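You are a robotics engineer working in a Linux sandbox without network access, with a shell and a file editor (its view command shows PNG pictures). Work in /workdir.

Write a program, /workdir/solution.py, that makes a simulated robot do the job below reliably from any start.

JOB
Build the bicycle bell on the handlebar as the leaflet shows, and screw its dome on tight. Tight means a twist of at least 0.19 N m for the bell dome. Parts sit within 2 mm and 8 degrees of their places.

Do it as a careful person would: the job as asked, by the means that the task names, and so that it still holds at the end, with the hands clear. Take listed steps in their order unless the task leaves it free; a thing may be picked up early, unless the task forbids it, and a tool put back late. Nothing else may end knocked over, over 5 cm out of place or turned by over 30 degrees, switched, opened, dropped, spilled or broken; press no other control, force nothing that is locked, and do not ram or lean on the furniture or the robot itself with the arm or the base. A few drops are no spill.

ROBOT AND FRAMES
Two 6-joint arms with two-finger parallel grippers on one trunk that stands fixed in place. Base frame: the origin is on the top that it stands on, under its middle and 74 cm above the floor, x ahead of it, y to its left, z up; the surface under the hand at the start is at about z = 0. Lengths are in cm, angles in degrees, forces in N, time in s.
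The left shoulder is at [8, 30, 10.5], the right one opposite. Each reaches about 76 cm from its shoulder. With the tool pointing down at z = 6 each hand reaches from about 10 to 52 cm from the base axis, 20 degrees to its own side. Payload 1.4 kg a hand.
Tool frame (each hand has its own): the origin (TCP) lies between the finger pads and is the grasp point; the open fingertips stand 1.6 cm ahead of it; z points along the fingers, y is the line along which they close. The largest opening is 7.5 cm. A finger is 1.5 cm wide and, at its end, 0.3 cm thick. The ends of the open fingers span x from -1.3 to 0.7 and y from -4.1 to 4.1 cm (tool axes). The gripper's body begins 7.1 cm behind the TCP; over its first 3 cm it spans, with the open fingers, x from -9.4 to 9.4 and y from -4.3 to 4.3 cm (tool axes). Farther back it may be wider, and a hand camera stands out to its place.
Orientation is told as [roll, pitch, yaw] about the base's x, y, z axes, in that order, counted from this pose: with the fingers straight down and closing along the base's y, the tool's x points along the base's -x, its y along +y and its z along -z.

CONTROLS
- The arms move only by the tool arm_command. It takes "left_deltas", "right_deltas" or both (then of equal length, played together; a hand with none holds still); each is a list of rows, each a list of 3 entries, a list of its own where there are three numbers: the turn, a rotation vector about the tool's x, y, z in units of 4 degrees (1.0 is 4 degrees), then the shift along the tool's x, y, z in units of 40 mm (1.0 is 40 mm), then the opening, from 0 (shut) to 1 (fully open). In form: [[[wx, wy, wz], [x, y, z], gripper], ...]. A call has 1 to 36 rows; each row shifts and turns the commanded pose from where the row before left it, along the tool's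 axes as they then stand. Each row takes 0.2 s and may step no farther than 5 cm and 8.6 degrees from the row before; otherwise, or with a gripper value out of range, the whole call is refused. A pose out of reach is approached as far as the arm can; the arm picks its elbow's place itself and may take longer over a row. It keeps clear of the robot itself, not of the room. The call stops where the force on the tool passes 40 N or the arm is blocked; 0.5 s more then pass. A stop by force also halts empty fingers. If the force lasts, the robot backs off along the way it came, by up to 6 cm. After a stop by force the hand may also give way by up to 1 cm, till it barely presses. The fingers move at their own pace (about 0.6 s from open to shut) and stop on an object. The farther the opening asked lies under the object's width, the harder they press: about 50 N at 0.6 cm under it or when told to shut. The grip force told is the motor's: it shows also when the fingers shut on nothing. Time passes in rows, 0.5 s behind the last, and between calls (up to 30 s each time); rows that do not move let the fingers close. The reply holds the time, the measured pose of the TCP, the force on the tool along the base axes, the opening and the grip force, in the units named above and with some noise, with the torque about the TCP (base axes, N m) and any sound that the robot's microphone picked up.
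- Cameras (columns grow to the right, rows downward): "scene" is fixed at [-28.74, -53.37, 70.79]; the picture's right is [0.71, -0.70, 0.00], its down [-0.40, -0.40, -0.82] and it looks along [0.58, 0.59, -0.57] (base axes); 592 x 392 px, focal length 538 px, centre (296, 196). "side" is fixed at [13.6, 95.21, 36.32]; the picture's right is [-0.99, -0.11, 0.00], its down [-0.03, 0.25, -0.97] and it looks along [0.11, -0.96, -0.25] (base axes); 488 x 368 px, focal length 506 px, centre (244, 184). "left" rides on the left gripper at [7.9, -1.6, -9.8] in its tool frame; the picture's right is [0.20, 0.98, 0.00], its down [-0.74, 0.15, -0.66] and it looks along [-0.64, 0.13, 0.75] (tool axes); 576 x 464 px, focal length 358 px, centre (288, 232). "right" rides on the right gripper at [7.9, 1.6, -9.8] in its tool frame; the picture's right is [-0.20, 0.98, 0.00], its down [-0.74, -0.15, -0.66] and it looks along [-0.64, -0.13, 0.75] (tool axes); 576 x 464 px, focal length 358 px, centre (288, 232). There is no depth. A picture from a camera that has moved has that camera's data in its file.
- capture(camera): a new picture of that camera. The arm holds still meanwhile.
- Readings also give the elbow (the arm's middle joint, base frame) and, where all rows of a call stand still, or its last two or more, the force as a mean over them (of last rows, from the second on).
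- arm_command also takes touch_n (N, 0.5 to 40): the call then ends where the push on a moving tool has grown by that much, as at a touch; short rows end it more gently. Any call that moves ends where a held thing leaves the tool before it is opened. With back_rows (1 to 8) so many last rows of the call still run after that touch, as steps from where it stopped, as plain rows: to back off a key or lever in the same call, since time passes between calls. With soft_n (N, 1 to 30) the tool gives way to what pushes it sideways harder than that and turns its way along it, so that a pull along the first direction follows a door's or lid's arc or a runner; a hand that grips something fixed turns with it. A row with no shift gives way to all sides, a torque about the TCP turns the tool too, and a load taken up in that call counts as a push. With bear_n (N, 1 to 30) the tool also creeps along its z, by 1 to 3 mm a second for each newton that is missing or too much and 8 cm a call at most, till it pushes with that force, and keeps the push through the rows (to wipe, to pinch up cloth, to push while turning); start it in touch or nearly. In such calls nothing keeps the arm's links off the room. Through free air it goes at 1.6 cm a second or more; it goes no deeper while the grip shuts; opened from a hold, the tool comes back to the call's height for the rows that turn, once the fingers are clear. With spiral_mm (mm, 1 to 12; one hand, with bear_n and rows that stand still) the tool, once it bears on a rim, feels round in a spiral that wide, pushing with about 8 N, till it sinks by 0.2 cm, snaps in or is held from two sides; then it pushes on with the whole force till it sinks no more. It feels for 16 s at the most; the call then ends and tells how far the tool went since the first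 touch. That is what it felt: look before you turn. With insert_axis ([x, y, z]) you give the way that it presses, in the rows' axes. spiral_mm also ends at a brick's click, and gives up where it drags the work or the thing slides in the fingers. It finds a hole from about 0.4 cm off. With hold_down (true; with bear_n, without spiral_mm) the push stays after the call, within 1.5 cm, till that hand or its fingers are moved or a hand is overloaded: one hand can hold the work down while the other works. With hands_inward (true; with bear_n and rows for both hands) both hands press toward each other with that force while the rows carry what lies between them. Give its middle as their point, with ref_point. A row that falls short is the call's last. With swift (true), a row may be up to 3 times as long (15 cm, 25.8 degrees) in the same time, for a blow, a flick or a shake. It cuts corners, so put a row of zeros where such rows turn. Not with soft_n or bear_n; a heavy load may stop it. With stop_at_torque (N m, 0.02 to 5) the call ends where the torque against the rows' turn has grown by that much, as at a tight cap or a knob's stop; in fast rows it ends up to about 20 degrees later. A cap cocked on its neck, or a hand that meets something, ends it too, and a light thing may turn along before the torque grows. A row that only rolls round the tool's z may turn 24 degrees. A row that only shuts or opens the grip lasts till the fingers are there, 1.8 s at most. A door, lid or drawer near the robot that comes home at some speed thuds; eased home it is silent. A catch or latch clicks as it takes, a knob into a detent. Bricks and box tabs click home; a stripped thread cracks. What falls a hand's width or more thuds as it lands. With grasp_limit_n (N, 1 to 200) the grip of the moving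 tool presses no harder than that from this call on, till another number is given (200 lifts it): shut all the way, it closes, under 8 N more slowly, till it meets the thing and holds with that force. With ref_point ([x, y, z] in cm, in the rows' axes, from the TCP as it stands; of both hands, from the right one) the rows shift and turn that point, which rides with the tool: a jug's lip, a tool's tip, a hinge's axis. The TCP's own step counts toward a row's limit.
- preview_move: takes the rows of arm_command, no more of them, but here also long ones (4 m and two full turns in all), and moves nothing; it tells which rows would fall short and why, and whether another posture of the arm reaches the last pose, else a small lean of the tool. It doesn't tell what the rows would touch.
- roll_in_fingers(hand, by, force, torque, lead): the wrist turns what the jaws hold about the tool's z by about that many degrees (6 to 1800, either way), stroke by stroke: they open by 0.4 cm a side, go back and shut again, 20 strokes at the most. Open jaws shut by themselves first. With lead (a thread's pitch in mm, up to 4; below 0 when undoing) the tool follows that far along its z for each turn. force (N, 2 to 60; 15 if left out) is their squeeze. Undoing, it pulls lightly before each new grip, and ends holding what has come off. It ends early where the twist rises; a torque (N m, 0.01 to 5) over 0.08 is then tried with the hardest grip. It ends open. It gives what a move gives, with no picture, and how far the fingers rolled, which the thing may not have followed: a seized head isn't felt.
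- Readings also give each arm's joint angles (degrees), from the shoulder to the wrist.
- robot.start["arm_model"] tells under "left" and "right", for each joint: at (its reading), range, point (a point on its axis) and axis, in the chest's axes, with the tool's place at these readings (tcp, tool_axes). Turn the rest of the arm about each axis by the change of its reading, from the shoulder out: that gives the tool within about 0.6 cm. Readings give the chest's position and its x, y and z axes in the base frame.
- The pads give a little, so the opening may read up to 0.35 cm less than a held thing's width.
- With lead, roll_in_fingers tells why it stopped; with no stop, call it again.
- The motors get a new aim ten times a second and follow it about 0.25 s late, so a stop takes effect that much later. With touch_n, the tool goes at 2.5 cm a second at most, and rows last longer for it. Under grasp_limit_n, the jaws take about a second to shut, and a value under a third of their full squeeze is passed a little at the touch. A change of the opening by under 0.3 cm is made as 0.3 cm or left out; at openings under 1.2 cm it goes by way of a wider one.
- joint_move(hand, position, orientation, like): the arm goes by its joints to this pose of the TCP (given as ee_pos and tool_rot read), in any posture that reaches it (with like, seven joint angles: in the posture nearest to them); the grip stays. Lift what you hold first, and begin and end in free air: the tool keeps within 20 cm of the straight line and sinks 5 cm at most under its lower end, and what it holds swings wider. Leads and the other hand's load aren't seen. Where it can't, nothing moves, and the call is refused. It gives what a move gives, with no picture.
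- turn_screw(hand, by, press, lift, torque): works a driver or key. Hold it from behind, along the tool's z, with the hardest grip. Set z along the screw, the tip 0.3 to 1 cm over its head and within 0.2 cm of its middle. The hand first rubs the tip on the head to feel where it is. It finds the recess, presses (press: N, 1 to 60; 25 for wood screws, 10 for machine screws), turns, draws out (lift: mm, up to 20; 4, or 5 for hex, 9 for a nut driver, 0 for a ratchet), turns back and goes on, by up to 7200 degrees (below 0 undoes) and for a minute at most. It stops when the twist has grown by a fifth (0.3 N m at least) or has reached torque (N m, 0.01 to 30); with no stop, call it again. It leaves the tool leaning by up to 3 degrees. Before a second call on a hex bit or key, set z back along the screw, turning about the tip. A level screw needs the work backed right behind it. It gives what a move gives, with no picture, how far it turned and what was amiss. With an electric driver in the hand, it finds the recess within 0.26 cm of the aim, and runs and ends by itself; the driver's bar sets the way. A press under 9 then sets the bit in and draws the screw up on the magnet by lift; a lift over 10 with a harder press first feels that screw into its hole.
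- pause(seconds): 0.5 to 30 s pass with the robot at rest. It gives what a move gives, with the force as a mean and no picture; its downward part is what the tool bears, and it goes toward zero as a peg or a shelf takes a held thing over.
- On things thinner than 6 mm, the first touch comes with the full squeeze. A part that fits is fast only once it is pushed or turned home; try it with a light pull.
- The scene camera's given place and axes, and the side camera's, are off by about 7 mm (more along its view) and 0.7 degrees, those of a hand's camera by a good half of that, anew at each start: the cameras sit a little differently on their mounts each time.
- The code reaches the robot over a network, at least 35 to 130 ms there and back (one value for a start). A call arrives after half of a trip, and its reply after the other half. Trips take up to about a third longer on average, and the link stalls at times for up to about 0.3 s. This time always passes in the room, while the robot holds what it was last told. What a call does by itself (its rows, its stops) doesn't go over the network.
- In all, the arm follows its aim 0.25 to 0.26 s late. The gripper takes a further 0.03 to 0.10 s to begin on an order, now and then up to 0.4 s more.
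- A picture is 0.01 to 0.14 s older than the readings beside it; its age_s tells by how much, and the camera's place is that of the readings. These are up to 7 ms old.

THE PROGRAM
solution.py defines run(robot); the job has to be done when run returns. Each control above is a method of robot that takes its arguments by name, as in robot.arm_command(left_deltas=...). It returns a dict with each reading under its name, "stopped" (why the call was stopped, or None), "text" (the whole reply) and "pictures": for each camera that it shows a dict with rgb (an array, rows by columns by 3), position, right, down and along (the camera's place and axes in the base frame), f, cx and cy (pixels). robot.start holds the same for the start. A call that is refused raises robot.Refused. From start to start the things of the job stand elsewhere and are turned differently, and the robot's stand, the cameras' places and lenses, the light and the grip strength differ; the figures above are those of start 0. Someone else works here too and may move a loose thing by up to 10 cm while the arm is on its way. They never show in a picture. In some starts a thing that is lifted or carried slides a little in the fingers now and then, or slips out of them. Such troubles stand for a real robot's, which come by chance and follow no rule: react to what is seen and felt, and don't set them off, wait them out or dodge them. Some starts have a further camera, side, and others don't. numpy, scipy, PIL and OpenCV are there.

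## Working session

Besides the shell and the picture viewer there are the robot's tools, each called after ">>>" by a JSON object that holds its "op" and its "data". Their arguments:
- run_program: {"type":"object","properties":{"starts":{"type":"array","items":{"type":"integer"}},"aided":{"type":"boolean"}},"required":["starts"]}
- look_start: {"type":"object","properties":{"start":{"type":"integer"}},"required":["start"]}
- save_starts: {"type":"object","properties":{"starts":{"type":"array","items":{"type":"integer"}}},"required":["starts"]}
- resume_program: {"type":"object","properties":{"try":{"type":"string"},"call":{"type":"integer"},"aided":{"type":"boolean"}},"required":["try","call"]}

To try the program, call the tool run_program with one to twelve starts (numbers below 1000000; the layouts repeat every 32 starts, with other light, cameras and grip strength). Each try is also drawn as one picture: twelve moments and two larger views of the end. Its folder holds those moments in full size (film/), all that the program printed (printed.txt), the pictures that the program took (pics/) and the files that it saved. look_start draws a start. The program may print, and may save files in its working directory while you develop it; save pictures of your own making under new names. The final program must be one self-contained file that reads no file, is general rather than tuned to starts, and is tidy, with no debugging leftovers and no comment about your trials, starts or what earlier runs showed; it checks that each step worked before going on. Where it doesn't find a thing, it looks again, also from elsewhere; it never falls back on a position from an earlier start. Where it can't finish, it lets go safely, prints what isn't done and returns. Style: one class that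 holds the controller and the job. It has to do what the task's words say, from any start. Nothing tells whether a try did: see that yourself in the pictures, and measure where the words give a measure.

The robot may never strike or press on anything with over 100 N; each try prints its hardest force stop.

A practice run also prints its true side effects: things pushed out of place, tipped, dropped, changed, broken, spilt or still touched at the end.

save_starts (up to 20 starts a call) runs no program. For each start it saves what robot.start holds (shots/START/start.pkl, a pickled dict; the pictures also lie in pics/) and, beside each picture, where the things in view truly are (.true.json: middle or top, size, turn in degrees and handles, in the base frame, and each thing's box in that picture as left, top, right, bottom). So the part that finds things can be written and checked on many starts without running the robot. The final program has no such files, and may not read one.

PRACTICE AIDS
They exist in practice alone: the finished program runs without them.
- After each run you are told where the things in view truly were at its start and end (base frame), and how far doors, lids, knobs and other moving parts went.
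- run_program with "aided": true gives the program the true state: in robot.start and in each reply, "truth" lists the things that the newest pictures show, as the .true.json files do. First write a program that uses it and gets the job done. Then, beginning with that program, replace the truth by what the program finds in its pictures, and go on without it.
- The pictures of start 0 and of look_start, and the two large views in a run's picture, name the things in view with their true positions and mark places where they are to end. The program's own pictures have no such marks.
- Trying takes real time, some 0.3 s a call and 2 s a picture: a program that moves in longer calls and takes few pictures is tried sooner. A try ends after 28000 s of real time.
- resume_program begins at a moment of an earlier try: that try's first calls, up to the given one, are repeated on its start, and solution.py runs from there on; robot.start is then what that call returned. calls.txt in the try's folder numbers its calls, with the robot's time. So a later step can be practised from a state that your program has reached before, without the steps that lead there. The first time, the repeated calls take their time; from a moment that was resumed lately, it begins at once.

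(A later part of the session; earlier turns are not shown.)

>>> {"op": "run_program", "data": {"starts": [43,34,59]}}

```text
start 43: the program ran to its end; ended at 270 s after 247 calls; force stops 0; side effects: none; picture: runs/015_start43/film.png
truly, at the start (base frame, cm): thumb lever middle [21.6, 8.4, 0.7], turned -119.0 degrees; gear middle [39.3, 26.1, 2.0], turned -84.0 degrees; bridge middle [34.4, 18.0, 2.2], turned -84.0 degrees; striker middle [38.0, 35.2, 0.7], turned 175.0 degrees; bell dome middle [28.6, -20.9, 1.3], turned 54.0 degrees; bell parts board middle [36.7, 21.8, 1.1], turned -84.0 degrees; bell leaflet middle [59.4, 13.8, 13.3], turned -94.0 degrees
truly, at the end (base frame, cm): thumb lever middle [15.5, 11.2, 0.7], turned -131.0 degrees; gear middle [39.3, 26.1, 2.0], turned -84.0 degrees; bridge middle [34.4, 18.0, 2.2], turned -84.0 degrees; striker middle [38.0, 35.2, 0.7], turned 175.0 degrees; bell dome middle [28.6, -20.9, 1.3], turned 54.0 degrees; bell parts board middle [36.8, 21.7, 1.1], turned -84.0 degrees; bell leaflet middle [59.4, 13.8, 13.3], turned -94.0 degrees
  25.6 #15 tight route [np.float64(-0.2), np.float64(-0.2), np.float64(-0.2), np.float64(-0.2), np.float64(-0.2), np.float64(-2.4)]
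  32.5 #16 tight route [np.float64(-0.2), np.float64(-0.2), np.float64(-0.2), np.float64(-0.2), np.float64(-0.3), np.float64(-2.8)]
  53.5 #28 spotted lever 0.82 1.0 [   1.09   -0.73 -167.81   21.38    8.22   -0.68]
  53.5 #28 spotted gear 0.85 1.0 [ 0.92 -2.46 -0.81 38.74 26.02  1.57]
  53.5 #28 spotted bridge 0.91 1.0 [-3.99 -0.04 93.56 33.93 17.82  1.57]
  53.5 #28 spotted striker 0.8 1.0 [ -1.06   1.55 173.63  37.56  35.22   0.07]
  53.5 #28 spotted dome 0.61 0.93 [ -0.07   0.75   0.23  27.68 -21.48  -0.04]
  53.5 #28 tight route [np.float64(-0.2), np.float64(-0.2), np.float64(-0.2), np.float64(-0.2), np.float64(-0.2), np.float64(-2.5)]
lever left vision z [-0.05  0.   -0.1   0.  ] tip [[ 0.83  0.6   0.33  0.12  0.11  0.09  0.07  0.05  0.05]
 [ 0.4   0.5   0.2   2.6   5.1   5.9  10.1  11.5  14.5 ]]
  84.2 #46 tight route [np.float64(-0.5), np.float64(-0.3), np.float64(-0.0), np.float64(-0.0), np.float64(-0.0), np.float64(-0.0)]
gear left vision z [1.96 0.67 1.94 0.64] tip [[ 0.97  0.83  0.6   0.25  0.02 -0.02 -0.06 -0.06 -0.08]
 [-0.3  -0.3   1.5   1.4   1.2   2.1   5.    7.3  10.1 ]]
bridge left vision z [2.   0.94 1.99 0.92] tip [[ 0.93  0.63  0.34  0.08  0.05  0.    0.   -0.03 -0.04]
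 [ 0.6  -0.9   0.1   0.5   2.7   4.3   6.5   7.8   9.4 ]]
striker left vision z [0.08 0.8  0.05 0.77] tip [[ 0.83  0.62  0.42  0.1   0.08  0.   -0.03 -0.05 -0.05]
 [ 0.9   0.4   0.3   0.8   2.8   2.6   6.4   7.2   8.8 ]]
 146.9 #99 tight route [np.float64(-0.3), np.float64(-0.3), np.float64(-0.4), np.float64(-0.4), np.float64(-0.4), np.float64(-2.7)]
dome right vision z [-0.3   0.4  -0.33  0.39] tip [[ 0.96  0.64  0.41  0.2  -0.06 -0.29 -0.28 -0.3  -0.3 ]
 [-1.   -0.1   0.1   0.9   0.7   0.9   4.7   5.    7.7 ]]
WALK 117

start 34: the program ran to its end; ended at 270 s after 246 calls; force stops 0; side effects: none; picture: runs/015_start34/film.png
truly, at the start (base frame, cm): thumb lever middle [22.0, -9.1, 0.7], turned 78.0 degrees; gear middle [22.7, 20.9, 2.0], turned -67.0 degrees; bridge middle [20.3, 11.8, 2.2], turned -67.0 degrees; striker middle [36.1, -8.9, 0.7], turned -90.0 degrees; bell dome middle [33.1, -30.1, 1.3], turned 161.0 degrees; bell leaflet middle [56.9, 21.8, 13.3], turned -78.0 degrees; bell parts board middle [21.5, 16.1, 1.1], turned -67.0 degrees
truly, at the end (base frame, cm): thumb lever middle [22.0, -9.1, 0.7], turned 78.0 degrees; gear middle [22.7, 20.9, 2.0], turned -67.0 degrees; bridge middle [20.4, 11.8, 2.2], turned -67.0 degrees; striker middle [36.1, -8.9, 0.7], turned -90.0 degrees; bell dome middle [39.3, -29.9, 1.3], turned 153.0 degrees; bell parts board middle [21.5, 16.1, 1.1], turned -67.0 degrees; bell leaflet middle [56.9, 21.8, 13.3], turned -78.0 degrees
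  26.1 #15 tight route [np.float64(-0.2), np.float64(-0.2), np.float64(-0.2), np.float64(-0.2), np.float64(-0.2), np.float64(-2.4)]
  33.1 #16 tight route [np.float64(-0.1), np.float64(-0.1), np.float64(-0.1), np.float64(-0.1), np.float64(-0.2), np.float64(-2.6)]
  55.0 #28 spotted lever 0.88 0.84 [-0.75  2.39 26.66 21.02 -9.91 -0.09]
  55.0 #28 spotted bridge 0.88 0.93 [ -3.64  -1.12 111.75  20.32  11.64   2.15]
  55.0 #28 spotted striker 0.72 0.41 [-1.2   0.35 93.8  36.   -9.54  0.1 ]
  55.0 #28 spotted gear 0.74 1.0 [ 2.57 -0.92  0.82 22.99 21.13  1.51]
  55.0 #28 spotted dome 0.51 1.0 [ -0.6    3.14  -0.11  32.37 -30.59  -0.4 ]
lever right vision z [-0.23  0.71 -0.17  0.69] tip [[ 0.82  0.53  0.35  0.21  0.17  0.17  0.12  0.12  0.11]
 [ 0.8  -0.1   0.    2.4   4.7   7.    8.9  10.5  11.8 ]]
  88.3 #46 tight route [np.float64(-0.2), np.float64(-0.2), np.float64(-0.3), np.float64(-0.4), np.float64(-0.4), np.float64(-2.4)]
gear left vision z [2.04 0.67 1.99 0.54] tip [[ 0.96  0.71  0.45  0.19  0.14  0.12  0.11  0.09  0.09]
 [ 0.    0.8   0.5  -0.3   2.5   6.5   8.1  10.8  13.5 ]]
bridge left vision z [2.13 0.94 2.14 0.92] tip [[ 0.81  0.53  0.32  0.08  0.07  0.05  0.03  0.03 -0.02]
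 [ 0.2   0.8  -0.2   1.1   1.9   5.    8.2  10.2  14.3 ]]
 124.5 #80 tight route [np.float64(-0.2), np.float64(-0.2), np.float64(-0.3), np.float64(-0.3), np.float64(-0.4), np.float64(-2.6)]
striker right vision z [-0.06  0.78 -0.09  0.74] tip [[ 0.98  0.74  0.5   0.23 -0.04 -0.04 -0.02 -0.06 -0.09]
 [ 0.6  -0.3   0.3   0.6   0.4   2.4   5.2   5.7   7.1 ]]
dome right vision z [0.16 0.   0.8  0.  ] tip [[ 2.36  2.33  2.31  2.28  2.26  2.23  2.21  2.2   2.18]
 [11.   11.7  12.9  14.8  15.4  17.9  18.6  19.7  21.1 ]]
WALK 116

start 59: the program ran to its end; ended at 288 s after 246 calls; force stops 0; side effects: none; picture: runs/015_start59/film.png
truly, at the start (base frame, cm): thumb lever middle [17.1, -10.4, 0.7], turned 62.0 degrees; gear middle [18.9, 16.0, 2.0], turned -74.0 degrees; bridge middle [15.4, 7.2, 2.2], turned -74.0 degrees; striker middle [24.8, -12.8, 0.7], turned 109.0 degrees; bell dome middle [40.1, -24.8, 1.3], turned 9.0 degrees; bell leaflet middle [56.6, 11.6, 13.3], turned -84.0 degrees; bell parts board middle [17.1, 11.4, 1.1], turned -74.0 degrees
truly, at the end (base frame, cm): thumb lever middle [17.1, -10.4, 0.7], turned 62.0 degrees; gear middle [18.9, 16.0, 2.0], turned -74.0 degrees; bridge middle [15.4, 7.2, 2.2], turned -74.0 degrees; striker middle [24.8, -12.8, 0.7], turned 109.0 degrees; bell dome middle [40.1, -24.8, 1.3], turned 9.0 degrees; bell parts board middle [17.1, 11.4, 1.1], turned -74.0 degrees; bell leaflet middle [56.6, 11.6, 13.3], turned -84.0 degrees
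  26.0 #15 tight route [np.float64(-0.2), np.float64(-0.2), np.float64(-0.2), np.float64(-0.2), np.float64(-0.2), np.float64(-2.4)]
  33.0 #16 tight route [np.float64(-0.1), np.float64(-0.1), np.float64(-0.1), np.float64(-0.1), np.float64(-0.1), np.float64(-2.6)]
  55.1 #28 spotted bridge 0.91 1.0 [ -0.58  -0.59 104.76  15.32   7.03   2.15]
  55.1 #28 spotted striker 0.71 1.0 [ -0.85  -0.66 -73.49  24.31 -13.55   0.15]
  55.1 #28 spotted gear 0.72 1.0 [ 2.13 -0.41  0.77 19.   15.95  1.77]
  55.1 #28 spotted lever 0.78 0.57 [  0.8    0.92  11.79  15.55 -11.03  -0.2 ]
  55.1 #28 spotted dome 0.66 0.73 [  0.15  -0.85   2.56  39.4  -25.4   -0.4 ]
lever right vision z [-0.36  0.6  -0.27  0.6 ] tip [[ 0.73  0.49  0.21  0.13  0.11  0.08  0.07  0.07  0.06]
 [ 0.5  -0.8   1.1   3.3   5.5   8.3  10.5  12.   12.8 ]]
  87.1 #46 tight route [np.float64(-0.2), np.float64(-0.2), np.float64(-0.3), np.float64(-0.4), np.float64(-0.4), np.float64(-2.5)]
gear left vision z [1.95 0.65 1.79 0.57] tip [[ 1.01  0.68  0.43  0.2   0.2   0.18  0.17  0.16  0.15]
 [ 0.3   1.1   0.4   1.9   2.7   5.7  10.1  11.3  15.  ]]
bridge left vision z [2.14 0.94 2.18 0.94] tip [[ 1.06  0.77  0.54  0.23  0.11  0.1   0.1   0.09  0.08]
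 [ 0.2   0.6   1.1  -0.7   2.4   5.3   7.4   8.8  12.  ]]
 135.1 #85 tight route [np.float64(-0.4), np.float64(-0.5), np.float64(-0.5), np.float64(-0.3), np.float64(-0.2), np.float64(-0.2)]
striker left vision z [0.61 0.77 0.59 0.75] tip [[ 0.79  0.52  0.45  0.43  0.43  0.41  0.4   0.4   0.39]
 [ 0.1  -1.1   2.4   5.1   5.    7.    8.2   9.2   9.7 ]]
 151.0 #97 tight route [np.float64(-3.5), np.float64(-2.8), np.float64(-0.6), np.float64(-0.0), np.float64(-0.0), np.float64(-1.9)]
dome right vision z [-0.3   0.53 -0.27  0.53] tip [[ 0.67  0.49  0.18 -0.04 -0.12 -0.13 -0.15 -0.18 -0.18]
 [-0.9   0.3  -0.4   0.6   2.1   3.2   6.2   7.9   8.3 ]]
WALK 116
```

```bash
cd /workdir; ls; ls dev; wc -l dev/p*.py; ls runs | tail -20
```

```text
dev
pics
runs
shots
solution.py
start0
v
__pycache__
a1.pkl
a1.py
base.pkl
base.py
base2.pkl
big0.pkl
big1.pkl
build.py
cal
calls.py
data.py
e_survey.py
e_touch.py
f2.py
f3.py
fitshapes.py
geo.py
kin.py
lib.py
logged.py
m_base.py
m_base2.py
m_dome.py
m_fing.py
m_fing2.py
m_parts.py
m_scene.py
m_scene2.py
matches.pkl
mont.py
mounts.pkl
o.txt
o0.txt
o1.txt
p1_geometry.py
p2_shapes.py
p3_vision.py
p4_arm.py
p5_job.py
par.sh
scene.pkl
scene2.pkl
sfm.py
shape.py
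t1.py
t10.py
t11.py
t12.py
t2.py
t3.py
t4.py
t5.py
t5b.py
t6.py
t7.py
t8.py
t9.py
truth.py
v1.py
v2.py
v3.py
v4.py
v8.py
  138 dev/p1_geometry.py
  111 dev/p2_shapes.py
  224 dev/p3_vision.py
  128 dev/p4_arm.py
  472 dev/p5_job.py
 1073 total
012_start48
012_start49
012_start50
012_start51
012_start52
012_start53
012_start54
013_start55
013_start56
013_start57
013_start58
013_start59
013_start60
013_start61
013_start62
013_start63
014_start43
015_start34
015_start43
015_start59
```

```bash
cd /workdir/dev; cat p1_geometry.py p2_shapes.py
```

```text
"""Builds the bicycle bell: lever, gear, bridge and striker go on their pins, then the dome is screwed on.

Lengths are in cm, angles in degrees, poses are 4x4 matrices in the base frame unless told otherwise.
Things are found and measured by fitting the edges of simple solid models to the hand cameras' pictures.
"""
from itertools import product
from types import SimpleNamespace as NS

import cv2
import numpy as np
from numpy.linalg import inv, norm
from scipy.optimize import least_squares
from scipy.spatial.transform import Rotation

# ---------------------------------------------------------------------------------------------- poses

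X, Y, Z = np.eye(3)


def unit(v):
    return v / np.maximum(norm(v, axis=-1, keepdims=True), 1e-12)


def pose(turn=(0, 0, 0), shift=(0, 0, 0)):
    """The pose with this rotation vector and shift; both may be stacked."""
    turn, shift = np.broadcast_arrays(np.array(turn, float), np.array(shift, float))
    T = np.zeros(turn.shape[:-1] + (4, 4))
    T[..., :3, :3] = Rotation.from_rotvec(turn.reshape(-1, 3), degrees=True).as_matrix().reshape(turn.shape + (3,))
    T[..., :3, 3] = shift
    T[..., 3, 3] = 1
    return T


def twist(T):
    """The rotation vector and the shift of a pose, as six numbers."""
    turn = Rotation.from_matrix(T[..., :3, :3].reshape(-1, 3, 3)).as_rotvec(degrees=True)
    return np.concatenate([turn.reshape(T.shape[:-2] + (3,)), T[..., :3, 3]], -1)


def nudged(T, step):
    """T turned about its own origin and shifted, both along the outer axes."""
    out = pose(step[..., :3]) @ T
    out[..., :3, 3] = T[..., :3, 3] + step[..., 3:]
    return out


def gap(goal, T):
    """The step that nudges T to the goal."""
    return np.concatenate([twist(goal @ inv(T))[..., :3], goal[..., :3, 3] - T[..., :3, 3]], -1)


def shifted(T, shift):
    return pose(shift=shift) @ T


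def carry(T, points):
    points = np.asarray(points, float)
    moved = points @ np.swapaxes(T[..., :3, :3], -1, -2)
    return moved + (T[..., None, :3, 3] if points.ndim > 1 else T[..., :3, 3])


def angle(a, b):
    return np.degrees(np.arccos(np.clip((unit(a) * unit(b)).sum(-1), -1, 1)))


def heading(v):
    return np.degrees(np.arctan2(v[..., 1], v[..., 0]))


def wrap(degrees):
    return (degrees + 180) % 360 - 180


# --------------------------------------------------------------------------------------------- shapes

def arc(radius, start=0, end=360, count=20, at=(0, 0)):
    a = np.radians(np.linspace(start, end, count, endpoint=end - start < 360))
    return np.c_[np.cos(a), np.sin(a)] * radius + at


def oblong(x, y, corner=0., at=(0, 0)):
    """A rectangle of these half sizes with rounded corners."""
    return np.concatenate([arc(max(corner, 1e-3), 90 * i, 90 * i + 90, 5 if corner > .2 else 2,
                               (sx * (x - corner + 1e-3), sy * (y - corner + 1e-3)))
                           for i, (sx, sy) in enumerate([(1, 1), (-1, 1), (-1, -1), (1, -1)])]) + at


def loft(layers, paint, T=np.eye(4), kind='solid', trust=1., step=.07):
    """A body through outlines at rising heights, with points strewn along its edges.

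    A 'solid' is convex, hides what is behind it and is in the way; a 'hole', a 'trim' and a 'mirror' only show edges.
    """
    V = carry(T, [np.c_[outline, np.full(len(outline), z)] for outline, z in layers])
    W = np.roll(V, -1, 1)
    sides = unit(np.cross(W[1:] - V[:-1], V[1:] - W[:-1])) * (-1 if kind == 'hole' else 1)
    caps = np.array([-T[:3, 2], T[:3, 2]])
    faces = np.concatenate([np.broadcast_to(caps[0], V[:1].shape), sides, np.broadcast_to(caps[1], V[:1].shape)])

    def flat(*arrays):
        return np.concatenate([a.reshape(-1, 3) for a in arrays])

    starts, spans = flat(V, V[:-1]), flat(W - V, V[1:] - V[:-1])
    counts = np.ceil(norm(spans, axis=1) / step - .1).astype(int)
    edge = np.repeat(np.arange(len(counts)), counts)
    share = np.concatenate([(np.arange(n) + .5) / n for n in counts if n])
    normals = flat(sides, caps)
    return NS(kind=kind, corners=flat(V), normals=normals, offsets=(normals * flat(V[:-1], V[[0, -1], 0])).sum(1),
              points=starts[edge] + spans[edge] * share[:, None], runs=spans[edge] / counts[edge, None],
              face_a=flat(faces[:-1], np.roll(sides, 1, 1))[edge], face_b=flat(faces[1:], sides)[edge],
              paint=np.full(len(edge), PAINTS.index(paint)), trust=np.full(len(edge), trust),
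              hole=np.full(len(edge), kind == 'hole'), mirror=np.full(len(edge), kind == 'mirror'))


def prism(outline, low, high, paint, **options):
    return loft([(outline, low), (outline, high)], paint, **options)


def lathe(profile, paint, at=(0, 0), **options):
    return loft([(arc(r, count=36 if profile[0][0] > .9 else 16, at=at), z) for r, z in profile], paint, **options)


def disc(radius, low, high, paint, at=(0, 0), **options):
    return lathe([(radius, low), (radius, high)], paint, at, **options)


def bore(radius, low, high, at=(0, 0)):
    return disc(radius, low, high, 'plain', at, kind='hole')


def shape(*bodies):
    whole = NS(solids=[b for b in bodies if b.kind == 'solid'])
    for key in ('corners', 'points', 'runs', 'face_a', 'face_b', 'paint', 'trust', 'hole', 'mirror'):
        setattr(whole, key, np.concatenate([getattr(b, key) for b in bodies]))
    whole.crease = (whole.face_a * whole.face_b).sum(1) < .6
    return whole


PAINTS = ['plain', 'red', 'blue', 'brass', 'wood', 'ivory', 'bright']

TABLE_TO_FLOOR = 7.3  # height of the bell base's floor over the table
LEVER_PIN, GEAR_PIN, PIN_TOP, POST_TOP = np.array([-1.905, -.405]), np.array([0, 1.36]), 1.23, 2.7
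PIN_LINE = heading(GEAR_PIN - LEVER_PIN)
DOME_RADIUS = 2.88
LEAFLET_LEAN = 28


def bell_shape():
    """The bell's base on its handlebar and bracket; the origin is the middle of its floor, y points to the bracket."""
    bracket, along_bar = pose(shift=[0, 8.55, 0]), pose([-90, 0, 0], [0, 0, -2.23])
    rim = np.r_[arc(2.81, -134, 166, 40), arc(2.69, 166, -134, 40)]
    return shape(
        disc(2.81, -.1, 0, 'plain', trust=.5), prism(rim, 0, .33, 'plain', kind='trim', step=.15),
        *[lathe([(.18, 0), (.18, PIN_TOP - .07), (.11, PIN_TOP)], 'brass', at, trust=2.)
          for at in (LEVER_PIN, GEAR_PIN)],
        disc(.36, 0, .4, 'plain'), lathe([(.23, .4), (.23, POST_TOP - .08), (.15, POST_TOP)], 'plain', trust=2.),
        prism(oblong(3, 5), -TABLE_TO_FLOOR, -6.47, 'blue', T=bracket, trust=.3, step=.25),
        prism(oblong(1.74, 1.83), -6.47, -.64, 'blue', T=bracket, trust=.3, step=.25),
        *[disc(.42, -6.47, -6.45, 'plain', (x, y), T=bracket, kind='trim', step=.2)
          for x, y in product((-2.33, 2.33), (-4.13, 4.13))],
        *[disc(.35, -.64, -.62, 'plain', (x, 0), T=bracket, kind='trim', step=.2) for x in (-1.2, 1.2)],
        disc(1.11, -4, 12.47, 'plain', T=along_bar, trust=.5, step=.25),
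        disc(1.55, -15.5, -4, 'plain', T=along_bar, trust=.05, step=.5))


def lever_shape():
    """The origin is the bottom of the hub's hole, x points to the thumb pad."""
    bend = pose([0, 0, -4])
    pad = [(oblong(.3 - cut, .855 - cut, .12 - cut, (2.67, 0)), z)
           for cut, z in ((.08, .03), (0, .11), (0, 1.3), (.08, 1.38))]
    return shape(prism(np.array([(-2.175, -.515), (0, -.465), (0, .465), (-2.175, .515)]), 0, .2, 'red'),
                 prism(oblong(1.22, .357, at=(1.22, 0)), 0, .2, 'red', T=bend), loft(pad, 'red', T=bend),
                 disc(.455, 0, .78, 'red'), bore(.213, 0, .78))


def striker_shape():
    weights = [body for x in (-1.52, 1.52) for body in (disc(.625, 1.23, 1.35, 'brass', (x, 0), trust=2.),
                                                        disc(.29, 1.35, 1.44, 'plain', (x, 0)))]
    return shape(prism(oblong(1.985, .58, .58), .96, 1.16, 'plain'), disc(.39, 0, .96, 'plain'),
                 bore(.255, 0, 1.16), *weights)


def dome_shape():
    def profile(count):
        return [(DOME_RADIUS, 0), *(arc(1, 0, 81, count) ** .74 * [DOME_RADIUS, 1.7] + [0, .87])]

    return shape(lathe(profile(4), 'plain', trust=0., step=1), lathe(profile(22), 'plain', kind='mirror', step=.25),
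                 disc(.46, 2.56, 2.6, 'plain', trust=2.))


def board_shape():
    stands = [disc(.55, 1.2, 1.8, 'plain', at, trust=0., step=1) for at in product((-3.7, 3.7), (-2.9, 2.9))]
    return shape(prism(oblong(7.5, 6.2), 0, 1.2, 'wood', step=.3), *stands)


def leaflet_shape():
    """Drawn a little too large; the origin is the middle of its front foot, x points away from the reader."""
    top = oblong(1.5, 23.5, at=(26.5 * np.tan(np.radians(LEAFLET_LEAN)), 0))
    return shape(loft([(oblong(11, 23.5, at=(9.65, 0)), 0), (top, 27.5)], 'bright', step=9))


FINGER = np.array([(-7.1, -9.4, 2.4), (-5.8, -6.9, 2.2), (-4.2, -5.41, 1.77), (-2.9, -4.43, 1.3), (-1.6, -3.39, .81),
                   (-.6, -2.55, .56), (.2, -1.87, .48), (1, -1.09, .37), (1.6, -.44, .29)])  # z, far edge, thickness


def finger_shape(opening):
    """Both fingers and the palm in the tool frame."""
    bodies = [prism(oblong(4.5, 5, at=(-4.1, 0)), -10, -7.1, 'plain', trust=0., step=9)]
    for side in (1, -1):
        layers = []
        for z, far, thick in FINGER:
            near, pad = .564 + .013 * (1.6 - z), opening / 2 - .012 + .047 * (1.6 - z)
            outline = np.array([(far, pad), (near, pad), (near, pad + thick), (far, pad + min(thick, .45))])
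            layers.append(((outline * [1, side])[::side], z))
        for pair in zip(layers, layers[1:]):
            body = loft(pair, 'plain', step=.12)
            body.trust *= (np.abs(unit(body.runs)[:, 2]) > .3) & (pair[0][1] > -4.5) | (body.points[:, 2] > 1.59)
            bodies.append(body)
    return shape(*bodies)


SHAPES = {
    'bell': bell_shape(), 'board': board_shape(), 'leaflet': leaflet_shape(), 'lever': lever_shape(),
    'gear': shape(disc(.92, .5, .8, 'ivory'), disc(.39, 0, .5, 'plain', trust=.3), bore(.206, 0, .8)),
    'bridge': shape(prism(oblong(1.76, .46, .46), 0, .42, 'blue'), *[bore(.22, 0, .42, (x, 0)) for x in (-1.3, 1.3)]),
    'striker': striker_shape(), 'dome': dome_shape(),
}

# How a thing is spotted: the paint and the area of its patch, how far from the patch its anchor may be,
# the yaws that look different, the ways it may lie (roll and pitch), and how well its edges have to match.
UPRIGHT = (0, 0)
LOOKS = {
    'bell': NS(paint='blue', area=(12, 200), anchor=(0, 8.55, -4.3), span=3, yaws=360, rests=[UPRIGHT], match=.25),
    'board': NS(paint='wood', area=(50, 400), anchor=(0, 0, 1.2), span=4, yaws=180, rests=[UPRIGHT], match=.6),
    'lever': NS(paint='red', area=(1, 12), anchor=(.6, 0, .4), span=1, yaws=360,
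                rests=[UPRIGHT, (90, -6), (-90, -2), (180, -12)], match=.5),
    'gear': NS(paint='ivory', area=(.6, 5), anchor=(0, 0, .7), span=.5, yaws=1,
               rests=[UPRIGHT, (180, 0)], match=.5),
    'bridge': NS(paint='blue', area=(.8, 7), anchor=(0, 0, .3), span=.7, yaws=180,
                 rests=[UPRIGHT, (90, 0)], match=.6),
    'striker': NS(paint='brass', area=(.02, 3), anchor=(1.52, 0, 1.3), span=.8, yaws=360,
                  rests=[UPRIGHT, (79, 0), (180, 0)], match=.45),
    'dome': NS(paint='ivory', area=(2, 40), anchor=(0, 0, 2), span=1.6, yaws=1, rests=[UPRIGHT], match=.3),
}


def lying(name, rest, floor=0.):
    """A thing's pose when it lies in this way on a floor of this height."""
    T = pose(Y * rest[1]) @ pose(X * rest[0])
    return shifted(T, Z * (floor - carry(T, SHAPES[name].corners)[:, 2].min()))
```

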